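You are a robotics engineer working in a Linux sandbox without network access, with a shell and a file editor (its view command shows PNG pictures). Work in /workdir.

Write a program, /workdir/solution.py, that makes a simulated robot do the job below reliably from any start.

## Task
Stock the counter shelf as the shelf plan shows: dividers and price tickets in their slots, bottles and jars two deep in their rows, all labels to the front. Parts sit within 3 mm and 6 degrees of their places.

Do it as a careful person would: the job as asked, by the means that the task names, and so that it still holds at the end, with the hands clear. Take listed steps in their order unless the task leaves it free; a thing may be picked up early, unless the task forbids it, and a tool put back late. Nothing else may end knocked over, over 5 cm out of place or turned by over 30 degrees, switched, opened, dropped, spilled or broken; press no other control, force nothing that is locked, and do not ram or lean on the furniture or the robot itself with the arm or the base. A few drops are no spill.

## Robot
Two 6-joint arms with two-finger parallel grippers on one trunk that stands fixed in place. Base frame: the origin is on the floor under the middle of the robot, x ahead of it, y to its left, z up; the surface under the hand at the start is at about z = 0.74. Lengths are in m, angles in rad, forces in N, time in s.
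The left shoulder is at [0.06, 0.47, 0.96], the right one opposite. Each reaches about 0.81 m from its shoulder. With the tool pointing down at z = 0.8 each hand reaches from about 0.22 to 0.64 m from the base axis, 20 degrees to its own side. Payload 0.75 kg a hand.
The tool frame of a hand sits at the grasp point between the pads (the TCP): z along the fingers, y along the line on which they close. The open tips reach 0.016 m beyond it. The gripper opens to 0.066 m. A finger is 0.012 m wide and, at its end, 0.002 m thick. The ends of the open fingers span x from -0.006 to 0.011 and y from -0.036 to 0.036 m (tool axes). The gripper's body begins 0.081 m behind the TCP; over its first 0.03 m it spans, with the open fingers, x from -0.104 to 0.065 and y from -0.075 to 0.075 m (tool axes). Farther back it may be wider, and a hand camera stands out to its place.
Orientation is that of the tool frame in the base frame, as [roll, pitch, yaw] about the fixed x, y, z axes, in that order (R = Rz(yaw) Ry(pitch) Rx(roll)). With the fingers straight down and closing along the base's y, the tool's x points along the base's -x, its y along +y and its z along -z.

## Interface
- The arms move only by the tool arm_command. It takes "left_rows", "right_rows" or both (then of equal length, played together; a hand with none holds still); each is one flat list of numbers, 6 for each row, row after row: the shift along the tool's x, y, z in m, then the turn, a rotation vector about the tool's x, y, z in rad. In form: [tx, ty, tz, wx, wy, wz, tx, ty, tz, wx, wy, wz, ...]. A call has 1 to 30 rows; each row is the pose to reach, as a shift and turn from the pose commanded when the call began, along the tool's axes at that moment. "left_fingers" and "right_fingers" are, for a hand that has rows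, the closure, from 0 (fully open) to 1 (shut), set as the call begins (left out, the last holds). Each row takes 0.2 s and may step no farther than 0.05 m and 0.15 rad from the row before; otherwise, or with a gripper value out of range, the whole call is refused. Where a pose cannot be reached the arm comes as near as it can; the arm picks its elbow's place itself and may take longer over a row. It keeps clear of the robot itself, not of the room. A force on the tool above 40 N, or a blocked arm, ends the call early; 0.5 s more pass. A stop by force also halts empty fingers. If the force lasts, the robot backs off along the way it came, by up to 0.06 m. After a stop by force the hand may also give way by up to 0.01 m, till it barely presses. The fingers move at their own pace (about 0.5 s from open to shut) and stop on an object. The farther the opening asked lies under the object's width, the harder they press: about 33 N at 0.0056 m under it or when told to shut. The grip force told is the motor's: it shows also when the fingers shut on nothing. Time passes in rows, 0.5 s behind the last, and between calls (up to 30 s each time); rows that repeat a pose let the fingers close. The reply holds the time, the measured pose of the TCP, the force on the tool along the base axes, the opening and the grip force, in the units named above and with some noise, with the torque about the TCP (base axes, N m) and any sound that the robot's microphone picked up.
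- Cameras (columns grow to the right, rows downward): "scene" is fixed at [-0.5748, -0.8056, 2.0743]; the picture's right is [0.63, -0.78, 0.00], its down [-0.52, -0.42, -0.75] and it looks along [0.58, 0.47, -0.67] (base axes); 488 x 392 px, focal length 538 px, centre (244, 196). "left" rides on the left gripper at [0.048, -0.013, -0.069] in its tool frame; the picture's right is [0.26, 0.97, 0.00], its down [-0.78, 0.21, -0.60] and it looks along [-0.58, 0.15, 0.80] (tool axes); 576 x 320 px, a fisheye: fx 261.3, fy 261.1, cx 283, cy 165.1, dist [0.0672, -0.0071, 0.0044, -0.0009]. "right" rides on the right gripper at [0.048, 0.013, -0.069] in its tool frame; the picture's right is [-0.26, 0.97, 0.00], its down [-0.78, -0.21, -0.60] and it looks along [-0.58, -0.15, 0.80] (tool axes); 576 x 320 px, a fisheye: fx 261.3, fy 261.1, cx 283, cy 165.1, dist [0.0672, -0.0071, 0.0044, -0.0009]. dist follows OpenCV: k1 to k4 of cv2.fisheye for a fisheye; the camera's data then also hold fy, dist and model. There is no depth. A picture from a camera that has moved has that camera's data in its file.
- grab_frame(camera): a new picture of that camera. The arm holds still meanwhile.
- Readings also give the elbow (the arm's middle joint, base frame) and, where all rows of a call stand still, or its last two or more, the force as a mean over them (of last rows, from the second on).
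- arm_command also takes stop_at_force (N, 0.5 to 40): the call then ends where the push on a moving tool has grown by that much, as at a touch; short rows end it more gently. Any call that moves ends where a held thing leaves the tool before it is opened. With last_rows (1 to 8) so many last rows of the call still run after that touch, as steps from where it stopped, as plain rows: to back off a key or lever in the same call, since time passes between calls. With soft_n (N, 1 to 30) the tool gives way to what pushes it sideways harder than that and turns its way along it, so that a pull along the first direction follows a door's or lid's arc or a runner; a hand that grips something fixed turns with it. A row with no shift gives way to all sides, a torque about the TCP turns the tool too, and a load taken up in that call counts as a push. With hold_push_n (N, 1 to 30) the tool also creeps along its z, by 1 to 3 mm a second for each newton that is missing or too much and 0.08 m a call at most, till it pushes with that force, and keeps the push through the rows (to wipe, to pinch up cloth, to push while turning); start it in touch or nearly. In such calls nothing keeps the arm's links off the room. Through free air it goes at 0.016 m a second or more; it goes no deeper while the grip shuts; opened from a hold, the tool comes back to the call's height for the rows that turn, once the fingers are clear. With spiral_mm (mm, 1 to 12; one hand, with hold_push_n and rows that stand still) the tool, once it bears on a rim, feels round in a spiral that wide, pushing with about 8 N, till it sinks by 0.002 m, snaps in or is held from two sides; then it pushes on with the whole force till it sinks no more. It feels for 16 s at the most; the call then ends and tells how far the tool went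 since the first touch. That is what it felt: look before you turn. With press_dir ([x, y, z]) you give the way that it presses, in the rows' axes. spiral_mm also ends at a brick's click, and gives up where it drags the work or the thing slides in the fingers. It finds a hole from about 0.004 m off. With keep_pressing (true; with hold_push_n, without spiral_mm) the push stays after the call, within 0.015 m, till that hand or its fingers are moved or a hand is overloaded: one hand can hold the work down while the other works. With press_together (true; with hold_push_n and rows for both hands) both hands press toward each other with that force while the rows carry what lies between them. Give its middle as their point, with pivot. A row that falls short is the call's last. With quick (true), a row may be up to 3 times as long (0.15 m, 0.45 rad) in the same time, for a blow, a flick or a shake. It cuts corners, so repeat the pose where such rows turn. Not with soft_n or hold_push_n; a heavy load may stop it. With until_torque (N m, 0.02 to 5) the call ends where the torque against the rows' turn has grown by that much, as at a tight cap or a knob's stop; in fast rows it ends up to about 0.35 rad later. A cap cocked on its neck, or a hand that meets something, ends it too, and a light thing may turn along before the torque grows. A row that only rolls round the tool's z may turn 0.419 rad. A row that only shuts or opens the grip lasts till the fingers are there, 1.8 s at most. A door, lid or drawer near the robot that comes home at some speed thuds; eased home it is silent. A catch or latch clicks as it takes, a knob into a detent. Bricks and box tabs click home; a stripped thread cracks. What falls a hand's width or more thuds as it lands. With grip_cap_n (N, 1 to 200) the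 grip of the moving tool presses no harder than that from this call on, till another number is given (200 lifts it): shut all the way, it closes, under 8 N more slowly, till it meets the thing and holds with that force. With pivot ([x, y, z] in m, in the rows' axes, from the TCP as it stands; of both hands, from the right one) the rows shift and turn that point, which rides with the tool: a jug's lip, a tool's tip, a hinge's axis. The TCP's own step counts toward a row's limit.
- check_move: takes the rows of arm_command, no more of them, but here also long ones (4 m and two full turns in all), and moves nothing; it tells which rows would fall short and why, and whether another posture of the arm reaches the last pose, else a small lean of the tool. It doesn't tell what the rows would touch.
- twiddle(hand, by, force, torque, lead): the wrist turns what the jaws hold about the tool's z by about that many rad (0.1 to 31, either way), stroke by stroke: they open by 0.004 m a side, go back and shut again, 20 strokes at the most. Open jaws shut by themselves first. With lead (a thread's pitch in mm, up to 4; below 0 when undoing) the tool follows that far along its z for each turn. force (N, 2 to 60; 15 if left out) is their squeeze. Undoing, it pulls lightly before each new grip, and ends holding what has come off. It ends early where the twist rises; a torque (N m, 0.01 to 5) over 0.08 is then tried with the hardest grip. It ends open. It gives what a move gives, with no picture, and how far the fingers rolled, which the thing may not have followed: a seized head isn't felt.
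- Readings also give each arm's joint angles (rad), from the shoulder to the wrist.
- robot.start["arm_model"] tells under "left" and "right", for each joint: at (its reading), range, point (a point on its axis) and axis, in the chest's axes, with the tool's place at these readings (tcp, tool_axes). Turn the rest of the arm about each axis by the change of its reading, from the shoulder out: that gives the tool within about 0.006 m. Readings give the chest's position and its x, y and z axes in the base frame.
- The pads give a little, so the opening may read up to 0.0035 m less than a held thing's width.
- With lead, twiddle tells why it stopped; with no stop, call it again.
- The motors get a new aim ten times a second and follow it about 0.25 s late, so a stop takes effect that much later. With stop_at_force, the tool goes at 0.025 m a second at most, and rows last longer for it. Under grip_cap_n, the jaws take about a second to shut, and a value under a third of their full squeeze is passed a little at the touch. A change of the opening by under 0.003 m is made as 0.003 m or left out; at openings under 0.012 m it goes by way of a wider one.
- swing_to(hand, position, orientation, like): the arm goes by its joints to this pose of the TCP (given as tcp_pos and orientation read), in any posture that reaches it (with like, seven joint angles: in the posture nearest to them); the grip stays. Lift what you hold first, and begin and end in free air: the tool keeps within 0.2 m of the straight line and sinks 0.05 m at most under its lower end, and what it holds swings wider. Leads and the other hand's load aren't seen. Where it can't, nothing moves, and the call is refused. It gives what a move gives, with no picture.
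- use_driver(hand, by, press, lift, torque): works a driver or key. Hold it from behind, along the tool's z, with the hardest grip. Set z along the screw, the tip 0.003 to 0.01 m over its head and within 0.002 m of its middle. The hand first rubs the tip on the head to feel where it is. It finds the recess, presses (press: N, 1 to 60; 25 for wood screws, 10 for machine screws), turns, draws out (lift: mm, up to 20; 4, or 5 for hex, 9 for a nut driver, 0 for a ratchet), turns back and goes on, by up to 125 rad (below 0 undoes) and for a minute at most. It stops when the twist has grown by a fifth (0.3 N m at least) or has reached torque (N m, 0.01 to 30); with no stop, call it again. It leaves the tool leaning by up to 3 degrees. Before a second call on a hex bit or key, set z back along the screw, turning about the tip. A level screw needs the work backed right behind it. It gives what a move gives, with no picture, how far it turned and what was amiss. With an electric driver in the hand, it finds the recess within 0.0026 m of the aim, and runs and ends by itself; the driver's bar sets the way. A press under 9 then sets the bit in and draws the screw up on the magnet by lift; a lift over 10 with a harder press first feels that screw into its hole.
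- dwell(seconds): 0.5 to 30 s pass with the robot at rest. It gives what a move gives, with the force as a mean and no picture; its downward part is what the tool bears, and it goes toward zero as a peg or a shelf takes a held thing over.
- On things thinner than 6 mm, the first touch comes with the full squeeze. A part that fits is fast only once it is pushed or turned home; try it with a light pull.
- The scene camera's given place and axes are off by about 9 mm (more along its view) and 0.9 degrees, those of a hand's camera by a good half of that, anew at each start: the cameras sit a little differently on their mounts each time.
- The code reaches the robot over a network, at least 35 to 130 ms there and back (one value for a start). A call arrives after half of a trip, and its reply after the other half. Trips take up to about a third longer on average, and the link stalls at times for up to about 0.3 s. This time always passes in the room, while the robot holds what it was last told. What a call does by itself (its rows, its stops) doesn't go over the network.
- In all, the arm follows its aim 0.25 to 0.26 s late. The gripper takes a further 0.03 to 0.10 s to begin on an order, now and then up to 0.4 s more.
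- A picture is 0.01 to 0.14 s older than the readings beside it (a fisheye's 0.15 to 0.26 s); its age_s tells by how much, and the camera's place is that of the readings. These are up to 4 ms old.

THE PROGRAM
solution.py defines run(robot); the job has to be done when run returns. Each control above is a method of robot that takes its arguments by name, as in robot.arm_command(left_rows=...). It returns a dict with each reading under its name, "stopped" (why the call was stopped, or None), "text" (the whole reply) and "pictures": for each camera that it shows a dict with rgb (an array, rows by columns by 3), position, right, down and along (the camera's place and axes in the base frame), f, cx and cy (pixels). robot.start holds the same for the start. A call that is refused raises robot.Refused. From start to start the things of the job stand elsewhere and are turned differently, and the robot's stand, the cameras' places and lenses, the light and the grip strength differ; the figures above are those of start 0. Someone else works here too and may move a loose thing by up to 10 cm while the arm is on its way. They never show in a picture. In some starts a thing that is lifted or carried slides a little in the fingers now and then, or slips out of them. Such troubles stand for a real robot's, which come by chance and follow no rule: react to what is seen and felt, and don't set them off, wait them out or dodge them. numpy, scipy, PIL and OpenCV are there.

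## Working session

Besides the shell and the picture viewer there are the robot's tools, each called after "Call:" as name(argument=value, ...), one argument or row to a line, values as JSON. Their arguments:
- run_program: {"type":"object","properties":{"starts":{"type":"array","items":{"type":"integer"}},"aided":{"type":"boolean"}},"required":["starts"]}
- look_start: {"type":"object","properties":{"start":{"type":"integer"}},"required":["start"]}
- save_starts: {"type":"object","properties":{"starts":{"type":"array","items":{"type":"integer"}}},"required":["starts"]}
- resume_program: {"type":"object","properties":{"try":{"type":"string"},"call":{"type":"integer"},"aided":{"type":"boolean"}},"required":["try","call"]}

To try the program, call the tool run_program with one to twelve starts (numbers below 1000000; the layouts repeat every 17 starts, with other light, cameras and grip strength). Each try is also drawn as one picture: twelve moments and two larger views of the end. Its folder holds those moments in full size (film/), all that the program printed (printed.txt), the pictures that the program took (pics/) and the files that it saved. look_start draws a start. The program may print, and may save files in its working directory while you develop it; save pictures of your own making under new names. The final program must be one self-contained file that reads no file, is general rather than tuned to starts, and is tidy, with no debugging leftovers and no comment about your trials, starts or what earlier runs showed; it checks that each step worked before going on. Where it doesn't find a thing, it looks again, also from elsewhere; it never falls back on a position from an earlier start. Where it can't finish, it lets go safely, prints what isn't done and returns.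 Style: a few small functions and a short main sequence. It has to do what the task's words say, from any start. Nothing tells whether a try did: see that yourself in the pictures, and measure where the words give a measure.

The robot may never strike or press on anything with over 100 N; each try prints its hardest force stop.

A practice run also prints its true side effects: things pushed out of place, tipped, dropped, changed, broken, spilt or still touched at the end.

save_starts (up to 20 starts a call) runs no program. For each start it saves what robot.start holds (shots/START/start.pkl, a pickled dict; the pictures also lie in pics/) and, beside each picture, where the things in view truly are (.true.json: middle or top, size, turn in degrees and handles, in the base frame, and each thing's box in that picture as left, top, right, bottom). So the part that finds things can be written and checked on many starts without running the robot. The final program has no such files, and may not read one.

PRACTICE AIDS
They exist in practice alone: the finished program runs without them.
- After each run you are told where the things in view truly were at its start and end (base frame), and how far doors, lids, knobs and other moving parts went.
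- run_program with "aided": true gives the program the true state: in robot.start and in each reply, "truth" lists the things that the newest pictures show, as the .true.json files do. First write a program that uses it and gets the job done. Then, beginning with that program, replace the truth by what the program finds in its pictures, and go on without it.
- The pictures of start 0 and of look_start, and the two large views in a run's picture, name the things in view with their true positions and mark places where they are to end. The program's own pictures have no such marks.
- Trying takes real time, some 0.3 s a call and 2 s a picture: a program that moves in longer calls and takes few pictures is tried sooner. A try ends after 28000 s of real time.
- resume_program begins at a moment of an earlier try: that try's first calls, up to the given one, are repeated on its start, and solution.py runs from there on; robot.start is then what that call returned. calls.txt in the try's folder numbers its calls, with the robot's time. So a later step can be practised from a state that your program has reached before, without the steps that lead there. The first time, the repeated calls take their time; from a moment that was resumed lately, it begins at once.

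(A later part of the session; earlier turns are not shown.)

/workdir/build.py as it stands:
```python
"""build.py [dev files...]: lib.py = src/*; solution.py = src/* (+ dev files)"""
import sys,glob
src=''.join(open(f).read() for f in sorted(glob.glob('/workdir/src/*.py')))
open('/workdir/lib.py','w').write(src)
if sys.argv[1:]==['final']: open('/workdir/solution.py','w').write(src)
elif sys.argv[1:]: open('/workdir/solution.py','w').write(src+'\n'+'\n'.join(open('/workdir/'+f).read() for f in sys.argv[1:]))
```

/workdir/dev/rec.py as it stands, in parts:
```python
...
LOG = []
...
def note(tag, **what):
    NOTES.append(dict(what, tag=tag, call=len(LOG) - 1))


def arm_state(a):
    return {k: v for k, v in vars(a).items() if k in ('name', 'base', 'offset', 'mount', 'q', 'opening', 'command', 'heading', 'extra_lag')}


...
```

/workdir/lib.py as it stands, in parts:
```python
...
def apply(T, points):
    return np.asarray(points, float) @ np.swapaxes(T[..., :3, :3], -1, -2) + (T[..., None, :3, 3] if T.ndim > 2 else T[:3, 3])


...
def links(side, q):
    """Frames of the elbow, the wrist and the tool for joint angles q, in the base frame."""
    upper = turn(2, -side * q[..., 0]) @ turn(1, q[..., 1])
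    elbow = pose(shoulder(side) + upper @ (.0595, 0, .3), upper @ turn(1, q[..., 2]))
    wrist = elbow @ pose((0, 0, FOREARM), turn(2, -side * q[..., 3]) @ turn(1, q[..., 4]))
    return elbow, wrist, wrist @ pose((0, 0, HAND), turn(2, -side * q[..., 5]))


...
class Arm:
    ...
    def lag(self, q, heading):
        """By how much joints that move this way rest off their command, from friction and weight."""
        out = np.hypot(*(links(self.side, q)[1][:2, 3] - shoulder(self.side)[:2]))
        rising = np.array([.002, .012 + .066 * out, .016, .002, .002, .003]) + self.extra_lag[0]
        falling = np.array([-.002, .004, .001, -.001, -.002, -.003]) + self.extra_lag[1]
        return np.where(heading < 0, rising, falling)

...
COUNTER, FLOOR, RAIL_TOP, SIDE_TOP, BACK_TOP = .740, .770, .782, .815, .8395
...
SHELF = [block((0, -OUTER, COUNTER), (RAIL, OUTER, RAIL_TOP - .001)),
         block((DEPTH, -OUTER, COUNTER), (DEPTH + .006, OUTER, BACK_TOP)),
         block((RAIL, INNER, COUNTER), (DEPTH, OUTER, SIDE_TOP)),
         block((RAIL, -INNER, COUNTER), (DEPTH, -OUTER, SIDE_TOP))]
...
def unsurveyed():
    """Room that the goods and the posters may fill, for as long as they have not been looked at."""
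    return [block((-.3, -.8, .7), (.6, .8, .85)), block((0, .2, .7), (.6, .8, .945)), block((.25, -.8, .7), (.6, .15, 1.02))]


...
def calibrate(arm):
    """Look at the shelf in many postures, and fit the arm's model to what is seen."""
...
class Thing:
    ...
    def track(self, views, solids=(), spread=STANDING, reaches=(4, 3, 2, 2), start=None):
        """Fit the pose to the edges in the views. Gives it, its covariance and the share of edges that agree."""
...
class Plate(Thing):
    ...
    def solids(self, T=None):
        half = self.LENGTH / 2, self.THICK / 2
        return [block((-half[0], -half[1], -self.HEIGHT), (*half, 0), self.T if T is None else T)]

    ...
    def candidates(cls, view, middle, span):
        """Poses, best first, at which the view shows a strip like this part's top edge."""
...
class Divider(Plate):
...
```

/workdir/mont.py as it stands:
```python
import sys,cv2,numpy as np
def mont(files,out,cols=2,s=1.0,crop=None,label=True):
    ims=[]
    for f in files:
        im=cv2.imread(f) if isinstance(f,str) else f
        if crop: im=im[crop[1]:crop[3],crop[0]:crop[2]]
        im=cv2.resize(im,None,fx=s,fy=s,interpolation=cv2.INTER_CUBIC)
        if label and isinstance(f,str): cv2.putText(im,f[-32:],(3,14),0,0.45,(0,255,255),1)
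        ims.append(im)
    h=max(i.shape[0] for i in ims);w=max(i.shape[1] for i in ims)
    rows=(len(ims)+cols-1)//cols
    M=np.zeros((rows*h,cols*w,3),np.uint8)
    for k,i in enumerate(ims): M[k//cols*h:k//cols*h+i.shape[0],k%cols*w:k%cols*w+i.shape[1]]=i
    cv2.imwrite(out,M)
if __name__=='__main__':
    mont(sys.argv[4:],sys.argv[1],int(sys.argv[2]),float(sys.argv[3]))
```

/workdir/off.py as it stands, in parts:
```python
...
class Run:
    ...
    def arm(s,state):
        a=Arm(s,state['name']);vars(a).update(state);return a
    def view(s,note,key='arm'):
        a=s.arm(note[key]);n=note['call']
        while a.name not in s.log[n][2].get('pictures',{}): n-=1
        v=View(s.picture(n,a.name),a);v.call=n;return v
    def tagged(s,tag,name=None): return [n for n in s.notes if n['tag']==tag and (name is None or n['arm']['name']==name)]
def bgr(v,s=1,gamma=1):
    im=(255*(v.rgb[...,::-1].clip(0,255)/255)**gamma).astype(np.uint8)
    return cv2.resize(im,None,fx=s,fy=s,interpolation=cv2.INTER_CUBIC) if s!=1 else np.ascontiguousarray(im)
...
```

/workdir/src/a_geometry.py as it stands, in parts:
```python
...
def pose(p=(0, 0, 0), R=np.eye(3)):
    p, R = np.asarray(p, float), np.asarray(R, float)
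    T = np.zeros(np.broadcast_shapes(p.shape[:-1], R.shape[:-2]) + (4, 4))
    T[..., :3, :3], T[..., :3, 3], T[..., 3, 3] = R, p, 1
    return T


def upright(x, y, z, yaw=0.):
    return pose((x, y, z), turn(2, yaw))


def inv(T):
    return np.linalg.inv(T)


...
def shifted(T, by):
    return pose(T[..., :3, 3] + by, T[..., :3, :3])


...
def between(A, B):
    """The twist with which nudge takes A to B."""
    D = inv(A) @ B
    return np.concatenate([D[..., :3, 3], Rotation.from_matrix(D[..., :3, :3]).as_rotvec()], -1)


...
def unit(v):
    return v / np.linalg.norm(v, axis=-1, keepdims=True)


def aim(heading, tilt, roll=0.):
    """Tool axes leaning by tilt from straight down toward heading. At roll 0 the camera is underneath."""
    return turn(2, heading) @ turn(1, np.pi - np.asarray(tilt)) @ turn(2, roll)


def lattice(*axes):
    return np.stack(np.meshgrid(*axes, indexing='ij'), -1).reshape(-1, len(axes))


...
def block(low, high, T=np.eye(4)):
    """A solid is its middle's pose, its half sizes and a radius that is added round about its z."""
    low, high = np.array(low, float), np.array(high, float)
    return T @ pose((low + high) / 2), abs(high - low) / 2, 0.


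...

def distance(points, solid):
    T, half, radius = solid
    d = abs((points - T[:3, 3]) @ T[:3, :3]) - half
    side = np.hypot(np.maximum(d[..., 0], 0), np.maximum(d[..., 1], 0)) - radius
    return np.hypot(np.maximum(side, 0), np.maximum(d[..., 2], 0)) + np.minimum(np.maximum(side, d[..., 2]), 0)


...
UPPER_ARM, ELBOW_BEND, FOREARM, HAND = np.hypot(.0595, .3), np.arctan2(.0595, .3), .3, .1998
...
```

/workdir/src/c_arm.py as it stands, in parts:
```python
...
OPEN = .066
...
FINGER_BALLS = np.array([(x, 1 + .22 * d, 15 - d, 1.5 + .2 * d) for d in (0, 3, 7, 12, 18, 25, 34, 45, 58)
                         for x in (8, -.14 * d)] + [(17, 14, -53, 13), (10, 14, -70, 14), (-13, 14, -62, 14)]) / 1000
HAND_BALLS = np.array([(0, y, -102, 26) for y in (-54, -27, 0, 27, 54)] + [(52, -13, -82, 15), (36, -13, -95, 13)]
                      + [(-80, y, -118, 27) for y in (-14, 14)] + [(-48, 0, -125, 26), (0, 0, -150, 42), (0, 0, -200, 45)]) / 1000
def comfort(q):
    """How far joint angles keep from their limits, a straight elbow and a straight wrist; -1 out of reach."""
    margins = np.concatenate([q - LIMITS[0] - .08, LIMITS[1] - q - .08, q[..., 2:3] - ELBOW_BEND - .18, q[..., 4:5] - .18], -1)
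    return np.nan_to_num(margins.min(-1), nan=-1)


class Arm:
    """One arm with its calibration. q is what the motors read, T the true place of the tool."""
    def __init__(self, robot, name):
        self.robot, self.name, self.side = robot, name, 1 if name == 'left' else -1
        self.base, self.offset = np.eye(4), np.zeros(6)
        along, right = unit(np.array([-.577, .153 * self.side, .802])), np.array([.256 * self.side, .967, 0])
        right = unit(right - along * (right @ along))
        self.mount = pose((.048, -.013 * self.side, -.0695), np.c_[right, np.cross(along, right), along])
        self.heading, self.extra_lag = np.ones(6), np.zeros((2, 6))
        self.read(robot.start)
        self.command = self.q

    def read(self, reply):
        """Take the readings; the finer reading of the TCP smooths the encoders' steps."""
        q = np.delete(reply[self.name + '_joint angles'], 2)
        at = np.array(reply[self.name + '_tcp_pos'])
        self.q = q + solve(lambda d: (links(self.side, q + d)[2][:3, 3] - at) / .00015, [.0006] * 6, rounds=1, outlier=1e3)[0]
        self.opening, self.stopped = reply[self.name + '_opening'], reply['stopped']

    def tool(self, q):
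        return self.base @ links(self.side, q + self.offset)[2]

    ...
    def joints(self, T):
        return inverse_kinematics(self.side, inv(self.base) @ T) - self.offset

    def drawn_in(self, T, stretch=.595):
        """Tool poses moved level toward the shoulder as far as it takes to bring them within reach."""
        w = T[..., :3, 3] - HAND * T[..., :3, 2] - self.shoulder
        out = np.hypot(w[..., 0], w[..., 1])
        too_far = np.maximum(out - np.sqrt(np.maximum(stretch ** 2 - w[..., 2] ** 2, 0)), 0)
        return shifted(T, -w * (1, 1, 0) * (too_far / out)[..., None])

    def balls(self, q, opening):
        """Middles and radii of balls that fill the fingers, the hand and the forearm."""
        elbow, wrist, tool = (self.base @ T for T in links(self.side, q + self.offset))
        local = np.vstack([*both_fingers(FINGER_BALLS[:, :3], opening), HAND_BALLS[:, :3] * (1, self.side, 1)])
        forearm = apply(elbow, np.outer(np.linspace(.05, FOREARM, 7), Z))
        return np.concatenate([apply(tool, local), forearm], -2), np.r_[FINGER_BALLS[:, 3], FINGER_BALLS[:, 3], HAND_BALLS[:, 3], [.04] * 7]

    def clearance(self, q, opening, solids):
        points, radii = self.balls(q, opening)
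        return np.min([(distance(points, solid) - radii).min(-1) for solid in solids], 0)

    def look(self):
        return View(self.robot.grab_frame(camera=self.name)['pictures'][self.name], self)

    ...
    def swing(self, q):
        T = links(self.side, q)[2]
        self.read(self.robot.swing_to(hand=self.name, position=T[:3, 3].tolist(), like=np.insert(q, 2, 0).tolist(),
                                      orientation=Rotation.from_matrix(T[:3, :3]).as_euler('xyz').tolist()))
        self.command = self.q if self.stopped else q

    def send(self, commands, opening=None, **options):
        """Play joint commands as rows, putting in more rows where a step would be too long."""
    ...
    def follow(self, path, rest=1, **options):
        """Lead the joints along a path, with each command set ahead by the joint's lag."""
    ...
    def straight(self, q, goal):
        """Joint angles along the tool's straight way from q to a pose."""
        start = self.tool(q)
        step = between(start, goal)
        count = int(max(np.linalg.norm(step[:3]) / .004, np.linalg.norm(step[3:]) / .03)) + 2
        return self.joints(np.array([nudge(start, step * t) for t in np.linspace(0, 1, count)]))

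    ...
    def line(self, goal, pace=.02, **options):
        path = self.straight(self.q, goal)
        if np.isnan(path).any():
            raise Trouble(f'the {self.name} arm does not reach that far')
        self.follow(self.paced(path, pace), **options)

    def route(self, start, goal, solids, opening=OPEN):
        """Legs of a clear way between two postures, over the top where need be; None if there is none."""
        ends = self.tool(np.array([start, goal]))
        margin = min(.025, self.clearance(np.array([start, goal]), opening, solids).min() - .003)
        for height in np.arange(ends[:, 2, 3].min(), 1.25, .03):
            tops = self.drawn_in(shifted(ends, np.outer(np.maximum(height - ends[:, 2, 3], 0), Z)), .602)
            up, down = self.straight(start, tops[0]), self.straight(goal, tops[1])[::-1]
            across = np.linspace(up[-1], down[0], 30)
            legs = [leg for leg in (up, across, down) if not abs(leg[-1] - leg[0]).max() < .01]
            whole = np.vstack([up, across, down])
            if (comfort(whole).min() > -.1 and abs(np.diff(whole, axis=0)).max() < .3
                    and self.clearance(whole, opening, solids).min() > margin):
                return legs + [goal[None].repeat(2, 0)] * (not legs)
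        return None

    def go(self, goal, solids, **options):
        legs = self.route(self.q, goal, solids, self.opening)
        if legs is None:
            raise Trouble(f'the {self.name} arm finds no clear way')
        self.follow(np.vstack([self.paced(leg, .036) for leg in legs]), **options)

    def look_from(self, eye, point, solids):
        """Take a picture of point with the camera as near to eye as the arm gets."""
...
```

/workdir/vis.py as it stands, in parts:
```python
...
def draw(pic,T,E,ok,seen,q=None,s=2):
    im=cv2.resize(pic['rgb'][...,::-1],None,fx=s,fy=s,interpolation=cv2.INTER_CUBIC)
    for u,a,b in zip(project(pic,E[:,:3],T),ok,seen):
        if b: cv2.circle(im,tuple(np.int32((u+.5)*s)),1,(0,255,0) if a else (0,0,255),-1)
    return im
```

```bash
cd /workdir && export OMP_NUM_THREADS=1 OPENBLAS_NUM_THREADS=1 && cat > tmp/t4.py <<'E'
import sys;sys.path.insert(0,'/workdir')
from off import *
np.set_printoptions(precision=1)
for d in('009_start0','009_start2'):
    r=Run(d)
    for p in sorted({n['p'] for n in r.notes}):
        for tag in('quick','quick0','slow','big','dither'):
            N=[n for n in r.notes if n['tag']==tag and n['p']==p]
            e=np.array([n['q']-n['c'] for n in N])*1e3
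            P=np.array([apply(links(1,n['q'])[2],(0,0,.05))-apply(links(1,n['c'])[2],(0,0,.05)) for n in N])*1e3
            print(d[-1],p[0],'%7s'%tag,'mean',e.mean(0),'sd',e.std(0),'xyz sd',P.std(0))
E
python3 tmp/t4.py
```

```text
0 0.4   quick mean [-3.5  6.5 -1.2  0.9 -1.7 -3. ] sd [2.3 2.9 4.5 1.5 3.7 2.9] xyz sd [0.9 1.1 1.2]
0 0.4  quick0 mean [-2.7  3.8 -2.7 -2.9 -1.6 -1.8] sd [2.5 3.  7.  2.2 5.8 3.2] xyz sd [0.8 1.  1.2]
0 0.4    slow mean [-3.4  3.6  2.7  0.5 -3.9 -3.5] sd [0.8 1.9 3.2 2.2 2.9 3.7] xyz sd [0.7 0.4 0.6]
0 0.4     big mean [-5.4  5.5 -1.5  0.1 -1.8 -6.1] sd [2.4 2.2 5.1 0.9 3.8 3.4] xyz sd [1.  1.3 1.2]
0 0.4  dither mean [ 0.4 24.3  6.2  2.5  2.6 -3.5] sd [2.1 5.9 6.8 1.4 3.4 3.8] xyz sd [0.8 1.3 2.2]
0 0.48   quick mean [-2.   3.4  4.4 -3.4 -3.8  0.2] sd [1.4 4.1 6.9 3.8 4.  5.9] xyz sd [0.8 1.1 1.5]
0 0.48  quick0 mean [-5.1  5.7 -2.2  0.  -2.5 -5.4] sd [1.4 5.  9.5 2.7 3.3 4.5] xyz sd [1.4 1.3 2.2]
0 0.48    slow mean [-2.9  4.1  5.7 -1.  -4.6 -0.2] sd [1.4 2.6 4.3 2.7 3.5 4.2] xyz sd [0.7 0.8 0.9]
0 0.48     big mean [-2.   4.4  3.2 -2.5 -4.1  1. ] sd [2.9 5.2 8.8 4.6 4.4 8.3] xyz sd [1.5 1.2 2.5]
0 0.48  dither mean [ 0.1 24.8  6.3  2.3 -0.1 -0.6] sd [1.  4.8 7.3 1.9 4.1 2.7] xyz sd [1.2 0.9 2.6]
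2 0.4   quick mean [-3.7  2.6 -1.4 -1.9 -2.1 -5.5] sd [1.7 1.9 4.  0.7 3.4 3.1] xyz sd [0.8 0.5 0.8]
2 0.4  quick0 mean [-3.1  4.2 -1.7 -1.  -3.3 -3.4] sd [1.3 3.2 4.9 2.1 2.6 3.1] xyz sd [0.7 0.8 1.3]
2 0.4    slow mean [-2.   3.9 -0.9 -1.5 -2.2 -3.1] sd [1.2 1.2 1.9 1.9 1.6 2. ] xyz sd [0.6 0.4 0.3]
2 0.4     big mean [-0.7  2.7  0.9 -1.4 -4.8 -1.2] sd [2.5 2.2 6.1 2.8 4.6 3.5] xyz sd [0.7 1.1 1.4]
2 0.4  dither mean [ 0.4 19.9  5.9  0.6  3.4 -3. ] sd [1.6 1.9 3.1 1.6 2.9 1.5] xyz sd [0.8 0.7 1. ]
2 0.48   quick mean [-2.7  8.1 -2.5 -1.5 -4.2 -2. ] sd [1.3 4.7 9.2 2.  5.3 3.1] xyz sd [0.8 1.1 0.8]
2 0.48  quick0 mean [-3.2  2.4  4.8 -3.3 -7.2  1.3] sd [2.1 3.9 7.8 2.3 4.3 3.6] xyz sd [0.9 1.5 1.2]
2 0.48    slow mean [-2.9  3.2  3.   0.7 -6.3 -1.6] sd [0.7 1.9 1.9 2.2 2.7 2.3] xyz sd [0.5 0.7 0.8]
2 0.48     big mean [-2.3  4.5 -0.2 -0.8 -4.6 -1.5] sd [1.6 3.8 6.9 3.1 5.8 3.2] xyz sd [0.7 0.8 0.5]
2 0.48  dither mean [-0.2 23.  10.1  0.5 -1.7  0.1] sd [1.7 2.7 3.9 1.3 3.9 2.3] xyz sd [0.8 0.9 1.5]
```

```bash
cd /workdir && python3 - <<'E'
import re
s=open('src/c_arm.py').read()
s=s.replace("""        self.heading, self.extra_lag = np.ones(6), np.zeros((2, 6))
""","""        self.heading, self.extra_lag = np.ones(6), np.zeros((2, 6))
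        self.load, self.hold, self.weight = None, None, 0.
""")
s=s.replace("""        return np.concatenate([apply(tool, local), forearm], -2), np.r_[FINGER_BALLS[:, 3], FINGER_BALLS[:, 3], HAND_BALLS[:, 3], [.04] * 7]
""","""        radii = np.r_[[.04] * 7, FINGER_BALLS[:, 3], FINGER_BALLS[:, 3], HAND_BALLS[:, 3]]
        if self.load:
            local = np.vstack([local, *map(skin, self.load.solids(self.hold))])
        return np.concatenate([forearm, apply(tool, local)], -2), np.r_[radii, np.zeros(len(local) + 7 - len(radii))]
""")
s=s.replace("fill the fingers, the hand and the forearm.","fill the forearm, the fingers and the hand, and that dot its load.")
old=s[s.index("    def route("):s.index("    def go(")]
new='''    def level_way(self, start, goal):
        """Joint angles between two postures along which the load stays upright."""
        t = np.linspace(0, 1, 30)
        wrists = (self.base @ links(self.side, np.linspace(start, goal, 30) + self.offset)[1])[:, :3, 3]
        first, last = self.tool(np.array([start, goal]))[:, :3, :3]
        R = Rotation.from_rotvec(np.outer(t, Rotation.from_matrix(last @ first.T).as_rotvec())).as_matrix() @ first
        return self.joints(pose(wrists + HAND * R[:, :, 2], R))

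    def route(self, start, goal, solids, opening=OPEN):
        """Legs of a clear way between two postures, over the top where need be; None if there is none."""
        ends = self.tool(np.array([start, goal]))
        margins = np.minimum(self.clearance(np.array([start, goal]), opening, solids) - .004, .02)
        for height in np.arange(ends[:, 2, 3].min(), 1.25, .02):
            tops = self.drawn_in(shifted(ends, np.outer(np.maximum(height - ends[:, 2, 3], 0), Z)), .602)
            up, down = self.straight(start, tops[0]), self.straight(goal, tops[1])[::-1]
            if np.isnan(up).any() or np.isnan(down).any():
                continue
            across = self.level_way(up[-1], down[0]) if self.load else np.linspace(up[-1], down[0], 30)
            whole = np.vstack([up, across, down])
            if comfort(whole).min() > -.1 and abs(np.diff(whole, axis=0)).max() < .3 and all(
                    self.clearance(leg, opening, solids).min() > margin for leg, margin in ((across, .02), (up, margins[0]), (down, margins[1]))):
                return [leg for leg in (up, across, down) if abs(leg[-1] - leg[0]).max() > .01] or [np.array([start, goal])]
        return None

    def settle(self, goal, point=(0, 0, 0), within=.001, tries=4):
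        """Rest with a point of the tool frame level with its place at goal. Joints stick, so each try starts afresh from above."""
        target = self.joints(goal)
        back = self.joints(self.drawn_in(shifted(goal, Z * .008), .604)) - target
        back[2:] = np.copysign(np.maximum(abs(back[2:]), .014), back[2:])
        for _ in range(tries):
            miss = apply(self.T, point) - apply(goal, point)
            if np.hypot(*miss[:2]) < within and abs(miss[2]) < 2 * within:
                break
            self.follow([target + back * s for s in (1, 1, .7, .45, .25, .1, 0)])
            self.extra_lag[(self.heading > 0) * 1, range(6)] += .5 * (self.q - target).clip(-.012, .012)
        return apply(self.T, point) - apply(goal, point)

'''
s=s.replace(old,new)
open('src/c_arm.py','w').write(s)
s=open('src/a_geometry.py').read()
s=s.replace('''def distance(points, solid):''','''def skin(solid):
    """Points spread over a solid's surface."""
    T, half, radius = solid
    grid = lattice(np.linspace(-1, 1, 3 if radius else 5), (-1, 0, 1), (-1, 0, 1))
    return apply(T, grid * half + radius * unit(grid * (1, 1, 0) + 1e-9))


def distance(points, solid):''')
open('src/a_geometry.py','w').write(s)
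s=open('dev/rec.py').read()
s=s.replace("'heading', 'extra_lag')}","'heading', 'extra_lag', 'hold')}").replace("return {k: v for","return {k: np.copy(v) if isinstance(v, np.ndarray) else v for")
open('dev/rec.py','w').write(s)
E
cat > dev/common.py <<'E'

rad = np.radians
FIXED = [block((-.3, -.8, .7), (.6, .8, .770)), block((.25, -.8, .7), (.6, .15, 1.02))] + SHELF


def begin(robot):
    arms = Arm(robot, 'left'), Arm(robot, 'right')
    for a in arms:
        T = a.T.copy(); T[2, 3] = max(T[2, 3], 1.06)
        a.swing(a.joints(T))
    for a in arms:
        a.swing(a.joints(pose((.24, .47 * a.side, 1.06), aim(0, 0))))
    return arms


def shot(a, tag, **k):
    v = a.look(); note(tag, arm=arm_state(a), **k); return v


def mm(x):
    return ' '.join('%.1f' % (v * 1e3) for v in np.ravel(x))


def tw(x):
    return mm(x[:3]) + '/' + ' '.join('%.1f' % v for v in np.degrees(x[3:]))


def truths(a, robot, word):
    seen = {}
    for t in robot.start['truth'] if isinstance(robot.start['truth'], list) else []:
        if word in t['name']: seen[t['name'], tuple(t['centre'])] = a.base @ upright(*t['centre'], rad(t['yaw']))
    return [(k[0], T) for k, T in seen.items()]
E
cat > dev/div1.py <<'E'

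@recorded
def run(robot):
    L, R = begin(robot)
    calibrate(L); note('cal', arm=arm_state(L))
    U = unsurveyed()
    v = L.look_from((-.1, .32, 1.03), (0, .32, .79), U); note('rack', arm=arm_state(L))
    C = Divider.candidates(v, np.array((0, .32)), .2)[:4]
    D = sorted([Divider(T) for T in C], key=lambda d: d.T[1, 3])
    for d in D:
        d.T, cov, share = d.track([v], [x for o in D if o is not d for x in o.solids()] + [block((-.5, -.8, .7), (.5, .8, .760))])
        print(mm(d.T[:2, 3]), '%.2f' % share, end='; ')
    B = [block((.1, .22, .7), (.6, .8, .945))]
    for d, y, tilt, roll in (D[0], .04, 45, 180), (D[1], .12, 20, 0):
        others = [x for o in D if o is not d for x in o.solids()]
        S = FIXED + B + others
        Rg = aim(0, rad(tilt), rad(roll)); G = pose(np.array((0, 0, -.014)) - Rg @ (.004, 0, .012), Rg)
        L.go(L.joints(d.T @ G @ pose((0, 0, -.055))), S + d.solids(), rest=2)
        v = shot(L, 'pre', T=d.T); T0 = d.T
        d.T, cov, share = d.track([v], others + [block((-.5, -.8, .7), (.5, .8, .760))], spread=(.002, .002, .0005, .01, .003, .02), reaches=(6, 4, 3, 2, 2))
        print('\npre', tw(between(T0, d.T)), '%.2f' % share, end='; ')
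        L.send([L.command] * 2, .024)
        L.line(d.T @ G, .012)
        print('at', mm(L.T[:3, 3] - (d.T @ G)[:3, 3]), '>', mm(L.settle(d.T @ G)), end='; ')
        shot(L, 'open', T=d.T)
        L.send([L.command] * 2, 0)
        L.load, L.hold = d, inv(L.T) @ d.T
        print('grip', mm(L.opening), tw(between(inv(G), L.hold)), end='; ')
        shot(L, 'shut', T=d.T)
        L.line(shifted(L.T, Z * .035), .008)
        shot(L, 'lifted')
        L.hold = inv(G) @ pose(between(inv(G), L.hold)[:3] * (1, 0, 1))
        goal = upright(.0898, y, FLOOR + .064) @ inv(L.hold)
        L.go(L.joints(shifted(goal, Z * .02)), S, rest=2)
        shot(L, 'hover')
        bottom = apply(L.hold, (0, 0, -.064))
        print('settle', mm(L.settle(shifted(goal, Z * .004), bottom, .0006)), tw(between(shifted(goal, Z * .004) @ L.hold, L.T @ L.hold)), end='; ')
        shot(L, 'low')
        for dz in (-.003, -.008, -.014, -.02):
            L.follow([L.joints(shifted(goal, Z * dz))], rest=2)
            print('\n dz', dz, tw(between(goal @ L.hold, L.T @ L.hold)), LOG[-1][2]['left_mean force'], end='')
        shot(L, 'pressed')
        r = robot.arm_command(left_rows=[0] * 12, hold_push_n=10, spiral_mm=4, press_dir=(L.T[:3, :3].T @ -Z).tolist()); L.read(r)
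        print('\n spiral', tw(between(goal @ L.hold, L.T @ L.hold)), r['time'], [l for l in r['text'].split('\n') if not l.startswith(('left', 'right', 'chest', 'time'))])
        shot(L, 'spiral')
        L.command = L.q
        L.send([L.command] * 2, .024); d.T = L.T @ L.hold; L.load = None
        L.line(L.T @ pose((0, 0, -.05)), .012, opening=.024); L.send([L.command] * 2, OPEN)
        shot(L, 'after', T=d.T)
E
python3 build.py dev/rec.py dev/common.py dev/div1.py
```

```text
(no output)
```

Call:
run_program(
  starts=[0,3],
)

```text
start 0: the program ran to its end; ended at 187 s after 90 calls; force stops 0; side effects: none; picture: runs/010_start0/film.png
truly, at the start (base frame, m): shelf divider middle [0.411, 0.341, 0.778], turned 13.0 degrees; shelf divider middle [0.42, 0.304, 0.778], turned 13.0 degrees; shelf divider middle [0.429, 0.267, 0.778], turned 13.0 degrees; shelf divider middle [0.437, 0.23, 0.778], turned 13.0 degrees; herb price ticket middle [0.378, 0.078, 0.772], turned -98.0 degrees; cheese price ticket middle [0.366, -0.004, 0.772], turned -98.0 degrees; coriander price ticket middle [0.354, -0.087, 0.772], turned -98.0 degrees; tandoori price ticket middle [0.343, -0.169, 0.772], turned -98.0 degrees; coriander sauce bottle middle [0.619, 0.32, 0.842], turned -69.0 degrees; coriander sauce bottle middle [0.6, 0.247, 0.842], turned -114.0 degrees; coriander sauce bottle middle [0.692, 0.301, 0.842], turned -154.0 degrees; coriander sauce bottle middle [0.673, 0.228, 0.842], turned -84.0 degrees; herb dip jar middle [0.382, -0.296, 0.788], turned -136.0 degrees; tandoori dip jar middle [0.359, -0.377, 0.788], turned -91.0 degrees; cheese dip jar middle [0.464, -0.319, 0.788], turned -66.0 degrees; herb dip jar middle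 [0.441, -0.4, 0.788], turned -101.0 degrees
truly, at the end (base frame, m): shelf divider middle [0.413, 0.339, 0.778], turned 13.0 degrees; shelf divider middle [0.421, 0.302, 0.778], turned 13.0 degrees; shelf divider middle [0.52, 0.095, 0.788], turned 0.0 degrees; shelf divider middle [0.52, 0.015, 0.788], turned 0.0 degrees; herb price ticket middle [0.378, 0.078, 0.772], turned -98.0 degrees; cheese price ticket middle [0.366, -0.004, 0.772], turned -98.0 degrees; coriander price ticket middle [0.354, -0.087, 0.772], turned -98.0 degrees; tandoori price ticket middle [0.343, -0.169, 0.772], turned -98.0 degrees; coriander sauce bottle middle [0.619, 0.32, 0.842], turned -69.0 degrees; coriander sauce bottle middle [0.6, 0.247, 0.842], turned -114.0 degrees; coriander sauce bottle middle [0.692, 0.301, 0.842], turned -154.0 degrees; coriander sauce bottle middle [0.673, 0.228, 0.842], turned -84.0 degrees; herb dip jar middle [0.382, -0.296, 0.788], turned -136.0 degrees; tandoori dip jar middle [0.359, -0.377, 0.788], turned -91.0 degrees; cheese dip jar middle [0.464, -0.319, 0.788], turned -66.0 degrees; herb dip jar middle [0.441, -0.4, 0.788], turned -101.0 degrees
l 9 0.6 16.5 256.4 0.50; -3.4 291.0 0.78; -13.6 327.6 0.78; -27.0 363.5 0.67; 
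pre -0.9 0.2 -0.2/-0.9 -0.0 -0.1 0.74; at 3.0 -2.5 1.1 > 0.6 -1.4 0.1; grip 2.9 -0.7 1.1 -0.0/0.0 0.1 -0.1; settle -0.8 -0.1 -0.2 -0.6 -0.2 -0.2/0.2 0.2 0.0; 
 dz -0.003 2.7 0.3 -2.4/0.1 -0.3 -0.0 [-0.43, 1.73, 6.47]
 dz -0.008 3.4 -0.0 -3.8/0.1 -0.6 -0.2 [-0.72, 2.37, 8.08]
 dz -0.014 4.0 -0.9 -3.7/0.1 -1.0 -0.3 [-3.29, 3.07, 12.87]
 dz -0.02 4.3 -1.3 -3.8/0.1 -1.4 -0.5 [-5.55, 5.01, 16.44]STOP 54 stopped in row 2 (left hand): it sank and bears again, or is held from two sides; the comm

 spiral 8.9 0.1 -8.4/-0.8 -4.2 -2.0 119.3 ['the left tool went since the first touch: [0.0054, 0.002, -0.0049]', 'stopped in row 2 (left hand): it sank and bears again, or is held from two sides; the commanded pose is now the measured one']

pre 1.6 0.1 0.0/-0.1 -0.0 0.3 0.73; at 0.8 -1.1 6.6 > 0.8 -0.5 1.7; grip 2.8 -0.4 0.3 -0.9/0.3 0.3 0.4; settle -0.3 0.3 0.3 -0.2 0.2 0.3/0.0 0.0 -0.2; 
 dz -0.003 -0.3 0.0 -2.2/0.0 0.1 -0.3 [0.98, -0.84, 1.55]
 dz -0.008 0.1 -0.1 -7.3/-0.0 0.0 -0.2 [0.7, -0.96, 1.68]
 dz -0.014 -0.1 -0.2 -12.9/-0.0 0.1 -0.3 [0.47, -0.78, 1.83]
 dz -0.02 -0.2 -0.2 -13.9/0.2 -0.2 -0.1 [-1.61, -0.15, 5.64]
 spiral -0.8 1.3 -14.1/-0.9 -0.7 -0.8 182.3 ['the left tool went since the first touch: [-0.0009, 0.0017, -0.0004]']

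start 3: the program ran to its end; ended at 197 s after 91 calls; force stops 1, the hardest at 48 N; side effects: none; picture: runs/010_start3/film.png
truly, at the start (base frame, m): shelf divider middle [0.418, 0.458, 0.778], turned 0.0 degrees; shelf divider middle [0.417, 0.42, 0.778], turned 0.0 degrees; shelf divider middle [0.417, 0.382, 0.778], turned 0.0 degrees; shelf divider middle [0.417, 0.344, 0.778], turned 0.0 degrees; herb price ticket middle [0.308, 0.169, 0.772], turned -75.0 degrees; cheese price ticket middle [0.329, 0.088, 0.772], turned -75.0 degrees; coriander price ticket middle [0.35, 0.008, 0.772], turned -75.0 degrees; tandoori price ticket middle [0.371, -0.072, 0.772], turned -75.0 degrees; coriander sauce bottle middle [0.565, 0.456, 0.842], turned -63.0 degrees; coriander sauce bottle middle [0.555, 0.381, 0.842], turned -108.0 degrees; coriander sauce bottle middle [0.64, 0.446, 0.842], turned -148.0 degrees; coriander sauce bottle middle [0.63, 0.371, 0.842], turned -78.0 degrees; herb dip jar middle [0.407, -0.211, 0.788], turned -139.0 degrees; tandoori dip jar middle [0.379, -0.29, 0.788], turned -94.0 degrees; cheese dip jar middle [0.487, -0.238, 0.788], turned -69.0 degrees; herb dip jar middle [0.459, -0.318, 0.788], turned -104.0 degrees
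truly, at the end (base frame, m): shelf divider middle [0.423, 0.463, 0.778], turned 3.0 degrees; shelf divider middle [0.424, 0.425, 0.778], turned 3.0 degrees; shelf divider middle [0.428, 0.36, 0.762], turned 6.0 degrees; shelf divider middle [0.52, 0.115, 0.788], turned 0.0 degrees; herb price ticket middle [0.308, 0.169, 0.772], turned -75.0 degrees; cheese price ticket middle [0.329, 0.088, 0.772], turned -75.0 degrees; coriander price ticket middle [0.35, 0.008, 0.772], turned -75.0 degrees; tandoori price ticket middle [0.371, -0.072, 0.772], turned -75.0 degrees; coriander sauce bottle middle [0.565, 0.456, 0.842], turned -63.0 degrees; coriander sauce bottle middle [0.555, 0.381, 0.842], turned -108.0 degrees; coriander sauce bottle middle [0.64, 0.446, 0.842], turned -148.0 degrees; coriander sauce bottle middle [0.63, 0.371, 0.842], turned -78.0 degrees; herb dip jar middle [0.407, -0.211, 0.788], turned -139.0 degrees; tandoori dip jar middle [0.379, -0.29, 0.788], turned -94.0 degrees; cheese dip jar middle [0.487, -0.238, 0.788], turned -69.0 degrees; herb dip jar middle [0.459, -0.318, 0.788], turned -104.0 degrees
l 9 0.6 -14.3 268.6 0.83; -20.5 306.5 0.81; -14.9 344.6 0.70; -13.8 382.6 0.72; 
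pre -0.8 -0.3 -0.1/-0.0 -0.0 0.0 0.81; at 2.2 -1.2 1.3 > 0.3 -0.8 0.5; grip 2.7 -1.3 1.2 -0.8/0.1 0.3 -0.1; settle 0.8 0.7 0.3 0.6 0.6 0.3/0.1 -0.2 0.2; 
 dz -0.003 0.8 0.8 -1.0/0.3 -0.3 0.1 [-1.36, 1.1, 4.4]
 dz -0.008 1.6 -0.2 -1.2/0.1 -0.7 -0.1 [-2.14, 1.11, 7.17]
 dz -0.014 1.8 -0.7 -4.1/0.1 -1.0 -0.2 [-2.98, 1.74, 9.26]
 dz -0.02 1.1 -2.3 -5.9/0.3 -1.2 -0.6 [-9.7, 5.13, 14.64]
 spiral -6.1 4.1 -9.5/-1.8 -0.3 -1.2 115.3 ['the left tool went since the first touch: [-0.0071, 0.0056, -0.0034]']

pre -0.0 0.1 -0.0/-0.0 -0.0 0.6 0.78; at 2.0 10.8 19.4 > 6.2 3.7 17.9; grip 0.0 -6.8 -0.1 -18.0/-0.1 2.5 0.3; settle -1.2 1.1 -2.1 -1.0 0.8 -2.1/0.2 0.2 -0.3; 
 dz -0.003 -0.4 0.8 -3.3/0.4 0.1 0.3 [0.44, 0.17, 1.72]
 dz -0.008 4.0 7.7 -8.0/0.7 -0.1 0.6 [1.27, -0.86, 2.38]
 dz -0.014 1.1 2.4 -14.3/1.0 -0.3 -0.4 [0.88, -0.29, 1.82]
 dz -0.02 1.2 2.2 -20.8/0.9 -0.3 -0.4 [1.14, -0.56, 2.0]
 spiral -3.0 0.6 -67.6/-0.1 -1.5 -1.6 183.6 ['the left tool went since the first touch: [-0.0032, 0.0001, 0.0001]']
STOP 89 stopped in row 4 (left hand): the force on the tool passed its limit at 48 N (the readings
```

```bash
cd /workdir && export OMP_NUM_THREADS=1 OPENBLAS_NUM_THREADS=1 && rm -f tmp/a.png && python3 build.py && cat >> off.py <<'E'
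def sheet(r,notes,out='/workdir/tmp/a.png',cols=4,s=1,crop=None,draw=None):
    ims=[]
    for n in notes:
        v=r.view(n);im=bgr(v,s,.75)
        if draw: draw(im,v,n)
        if crop: im=np.ascontiguousarray(im[crop[1]*s:crop[3]*s,crop[0]*s:crop[2]*s])
        cv2.putText(im,'%d %s'%(n['call'],n['tag']),(3,14),0,.5,(0,255,255),1);ims.append(im)
    mont(ims,out,cols)
E
python3 -c "
from off import *
r=Run('010_start3')
sheet(r,[n for n in r.notes if n['tag'] not in('cal','rack')][:16],crop=(100,0,500,320))
n=r.tagged('pre')[1]['call']
for i in range(n-2,n+8):
    l=r.log[i];print(i,l[0],len(l[1].get('left_rows',[]))//6,l[2].get('left_tcp_pos'),l[2].get('left_opening'),l[2].get('left_force'),l[2].get('left_joint angles'))
"
```

```text
60 arm_command 30 [0.3935, 0.3922, 0.8719] 0.0657 [4.8, -1.3, -1.0] [0.302, 0.0, 0.0, 2.293, -0.23, 0.571, 0.445]
61 arm_command 4 [0.3893, 0.3984, 0.8657] 0.0657 [1.1, -1.0, 2.3] [0.276, -0.002, 0.0, 2.323, -0.208, 0.536, 0.522]
62 grab_frame 0 None None None None
63 arm_command 2 [0.3889, 0.3985, 0.8653] 0.0236 [-0.1, 0.0, 1.9] [0.276, -0.002, 0.0, 2.323, -0.208, 0.536, 0.522]
64 arm_command 7 [0.4115, 0.3986, 0.8253] 0.0236 [-12.8, 2.0, 23.3] [0.262, 0.161, 0.0, 2.299, -0.307, 0.379, 0.623]
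65 arm_command 8 [0.4131, 0.3974, 0.8252] 0.0236 [-10.0, -0.5, 25.1] [0.264, 0.162, 0.0, 2.299, -0.311, 0.372, 0.63]
66 arm_command 8 [0.414, 0.395, 0.8237] 0.0236 [-6.5, -0.2, 23.0] [0.267, 0.169, 0.0, 2.297, -0.305, 0.361, 0.62]
67 arm_command 8 [0.4147, 0.3932, 0.8237] 0.0232 [-8.5, 2.2, 28.9] [0.271, 0.171, 0.0, 2.295, -0.302, 0.36, 0.607]
68 arm_command 8 [0.4161, 0.3919, 0.8235] 0.0232 [-7.1, 3.6, 31.5] [0.272, 0.173, 0.0, 2.295, -0.302, 0.347, 0.607]
69 grab_frame 0 None None None None
```

View /workdir/tmp/a.png

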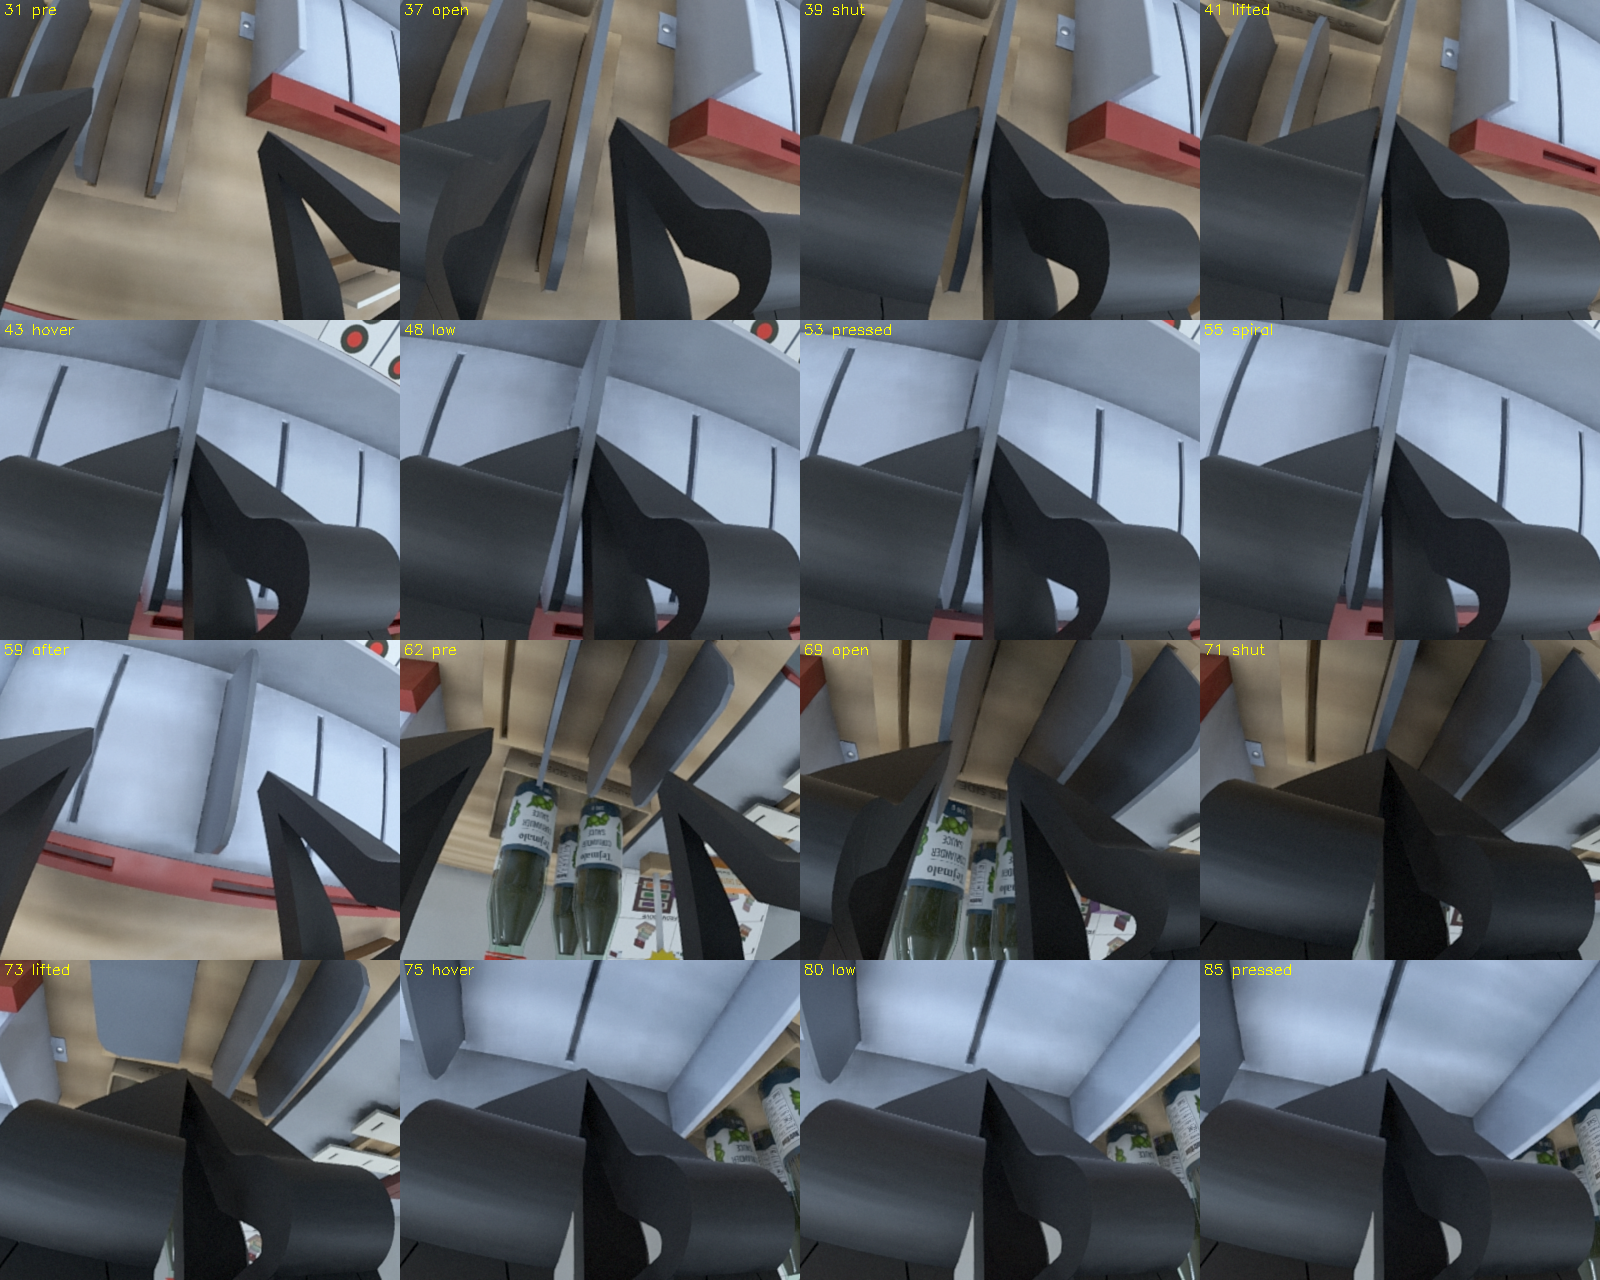

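```bash
cd /workdir && export OMP_NUM_THREADS=1 OPENBLAS_NUM_THREADS=1 && python3 -c "
from off import *
np.set_printoptions(precision=1)
for d in('010_start3','010_start0'):
  r=Run(d)
  for n in r.notes:
    a=r.arm(n['arm']);print(n['call'],n['tag'],(a.q-a.command)*1e3,a.heading.astype(int),(a.q-a.command-a.lag(a.command,a.heading))*1e3)
  print(a.extra_lag*1e3)
r=Run('010_start3')
for i in (54,89):print([l for l in r.log[i][2]['text'].split('\n') if not l.startswith(('right','chest'))])
"
```

```text
26 cal [-0.5 28.3 -3.2 -3.9  5.  -4.3] [ 1 -1  1  1 -1  1] [ 1.5 -0.6 -4.2 -2.9  3.  -1.3]
28 rack [ 0.9  3.  13.1  4.  -4.4 -2.2] [-1  1 -1 -1  1  1] [-1.1 -1.  -2.9  2.  -2.4  0.8]
31 pre [ -6.8  -3.2  -4.2   4.3 -10.   -9.3] [ 1  1  1 -1  1  1] [-4.8 -7.2 -5.2  2.3 -8.  -6.3]
37 open [  4.4  -1.5   5.9  26.8 -10.2 -27.5] [ 1  1 -1 -1  1  1] [  1.9  -0.7  -2.2  13.9  -2.1 -13. ]
39 shut [ 3.9  1.4  5.7 12.9 -3.  -9.5] [ 1  1 -1 -1  1  1] [ 1.4  2.2 -2.4  0.   5.2  5. ]
41 lifted [-4.1 28.1  9.9 -2.8 -5.7 -3.2] [ 1 -1 -1  1 -1 -1] [-6.6 -0.2  1.8 -1.8 -7.7 -6.2]
43 hover [-0.5  5.2 -1.4  9.1 -1.2 -9.2] [ 1  1  1 -1 -1  1] [-2.9  6.  -2.4 -3.8 -3.2  5.3]
48 low [-0.8  6.4 -2.4 -0.   6.3  0.4] [ 1  1  1 -1 -1  1] [ 0.   0.7 -1.1 -1.4  2.6  1.3]
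53 pressed [  6.1 -17.7  -0.8  -3.8  16.5 -16.8] [-1  1  1 -1 -1  1] [  4.6 -23.5   0.5  -5.3  12.7 -15.8]
55 spiral [ -4.  -47.9  67.3 -43.7 -40.6  48.2] [-1  1  1 -1 -1  1] [ -5.4 -53.7  68.6 -45.1 -44.4  49.2]
59 after [-19.3  39.    8.4  10.7  15.3 -14.8] [ 1 -1  1  1  1 -1] [-18.5  -1.7   9.7  11.7  23.4 -17.8]
62 pre [-15.4 -23.7  -0.8 -38.   42.8  31.1] [-1  1  1 -1 -1  1] [-16.8 -29.5   0.5 -39.4  39.   32. ]
69 open [-23.1 -62.1   0.8 -49.5  36.5  29.9] [ 1  1  1 -1 -1  1] [ -3.5 -43.9  -0.1 -27.    8.7   6.9]
71 shut [-15.3 -62.6   0.5 -44.4  33.3  33.9] [ 1  1  1 -1 -1  1] [  4.3 -44.4  -0.4 -21.8   5.5  10.9]
73 lifted [-12.4  10.4  11.3 -48.4  41.1  43.1] [ 1 -1 -1  1  1 -1] [  7.2 -21.1   3.2 -47.4  49.2  40.1]
75 hover [-21.6  -2.7   5.6  -9.6  25.7  -5.2] [ 1  1  1 -1 -1  1] [ -2.   15.5   4.7  12.9  -2.1 -28.2]
80 low [-20.2  -3.3  12.4 -14.3  19.1   1.3] [ 1  1  1 -1 -1  1] [-0.2  0.8  2.1  0.3 -1.1 -3.3]
85 pressed [-19.4  -1.    8.7 -18.7  23.6   6.9] [ 1  1  1  1 -1  1] [  0.6   3.1  -1.6 -17.7   3.4   2.3]
87 spiral [ -15.2   63.4   76.4  -65.9 -133.3   58.9] [ 1  1  1  1 -1  1] [   4.8   67.5   66.2  -64.9 -153.5   54.3]
91 after [-1.5  0.   0.3  1.1 -2.9  1. ] [ 1 -1  1  1  1 -1] [ 18.5 -43.7 -10.    2.1   5.2  -2. ]
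[[ -6.6   0.   -7.9 -16.6  18.2   0. ]
 [-18.   -8.1   9.3   0.   -6.1   7.6]]
26 cal [-1.4 33.  -3.6 -2.1  7.4 -0.4] [ 1 -1  1  1 -1  1] [ 0.6  0.3 -4.6 -1.1  5.4  2.6]
28 rack [ 2.4 -3.4 20.8  4.  -8.6 -0.7] [-1  1 -1 -1  1 -1] [ 0.4 -7.4  4.8  2.  -6.6 -3.7]
30 pre [-1.9  0.9 -2.6  6.9  4.7 -6. ] [ 1  1  1 -1 -1  1] [ 0.1 -3.1 -3.6  4.9  2.7 -3. ]
37 open [3.9 4.8 6.3 4.3 3.  2.4] [-1  1 -1 -1 -1  1] [ 0.9  1.3 -2.6  1.4  1.1  3. ]
39 shut [ 2.5  5.4  6.4  2.3  3.  -3.6] [-1  1 -1 -1 -1  1] [-0.4  1.8 -2.6 -0.6  1.1 -3. ]
41 lifted [ 0.5 36.9  5.1 -6.2 -5.4  8.7] [-1 -1  1  1  1 -1] [-2.4  0.6  4.1 -5.2 -3.4  5.7]
43 hover [ 0.2  3.3  8.7  7.5  4.4 -0.1] [ 1  1  1 -1 -1  1] [ 2.3 -0.3  7.7  4.6  2.4  0.5]
48 low [ 4.  -2.7  0.4  3.2  6.8 -0.3] [-1  1  1 -1 -1  1] [ 0.5  0.7 -1.9  2.5  2.4 -3. ]
53 pressed [ -3.  -22.8  -4.  -14.2  12.6 -12.1] [ 1  1  1  1 -1  1] [ -1.4 -19.4  -6.3 -13.2   8.2 -14.8]
55 spiral [  -9.   -27.9   52.4 -119.3  -54.8   79.9] [ 1  1  1  1 -1  1] [  -7.4  -24.5   50.2 -118.3  -59.3   77.2]
59 after [  2.5  23.8  12.7 -19.4  -8.2  15.5] [ 1 -1  1 -1  1  1] [  4.2 -22.9  10.4 -20.   -6.2  12.8]
62 pre [  7.2 -24.8  15.3 -11.7 -14.4   8.2] [-1  1  1 -1 -1  1] [  3.6 -21.5  13.  -12.4 -18.8   5.6]
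68 open [  3.3 -19.    2.9 -10.8 -10.4   3.5] [-1  1  1 -1 -1  1] [-0.  -2.9  2.3 -3.7 -4.4  1. ]
70 shut [  2.9 -17.2   2.9  -8.9 -10.3   1.5] [-1  1  1 -1 -1  1] [-0.5 -1.   2.3 -1.9 -4.3 -1. ]
72 lifted [  4.2  17.4  12.8  -6.5 -13.8  -0. ] [-1 -1 -1  1  1 -1] [  0.9 -19.7   3.8  -5.5 -11.8  -3. ]
74 hover [  7.  -29.7  13.6  -2.9  -3.6  -5.6] [ 1  1  1 -1 -1  1] [  8.6 -13.5  13.1   4.1   2.3  -8.1]
79 low [  6.5 -17.6   4.6  -4.1  -4.2  -4.9] [-1  1  1 -1 -1  1] [-0.2 -0.8  1.   0.5 -0.1 -1.9]
84 pressed [  8.7 -26.7   2.1  -8.1   6.3  -5.1] [-1  1  1 -1 -1  1] [ 2.  -9.9 -1.5 -3.5 10.5 -2.1]
86 spiral [  3.3 -47.1  44.5  -1.3 -37.6 -14.1] [-1  1  1 -1 -1  1] [ -3.4 -30.2  40.9   3.3 -33.5 -11.1]
90 after [-12.5  48.7   6.7  -5.5  -6.2  -1.8] [ 1 -1  1  1  1  1] [-10.9   1.9   3.   -4.5  -4.2   1.3]
[[  4.7   0.   -7.   -6.6  -6.2   0. ]
 [  0.4 -20.8   2.6   0.    0.   -0. ]]
['time: 115.3', 'left_tcp_pos: [0.5126, 0.1323, 0.8148]', 'left_orientation: [3.077, -0.777, 0.105]', 'left_force: [5.4, -13.4, 4.8]', 'left_mean force: [-1.7, -1.89, 10.14]', 'left_ft_torque: [-0.44, 0.06, -0.01]', 'left_opening: 0.003', 'left_finger_force: 33.0', 'left_joint angles: [0.827, 0.684, 0.0, 1.607, -1.166, 0.606, -1.316]', 'left_elbow: [0.2201, 0.2961, 1.1551]', "left joints allow a turn about the tool's z of: [1.745, -4.363]", 'the left tool went since the first touch: [-0.0071, 0.0056, -0.0034]']
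['time: 190.9', 'left_tcp_pos: [0.5231, 0.2034, 0.7823]', 'left_orientation: [-3.135, 0.328, -3.096]', 'left_force: [-2.3, 1.3, 0.7]', 'left_ft_torque: [0.11, 0.14, 0.06]', 'left_opening: 0.0', 'left_finger_force: 0.0', 'left_joint angles: [0.592, 0.705, 0.0, 1.504, -0.298, 0.684, 0.845]', 'left_elbow: [0.259, 0.336, 1.15]', "left joints allow a turn about the tool's z of: [3.84, -2.094]", 'stops so far: 1, the hardest at 48 N', 'stopped in row 4 (left hand): the force on the tool passed its limit at 48 N (the readings are from after the stop); the commanded pose is now the measured one']
```

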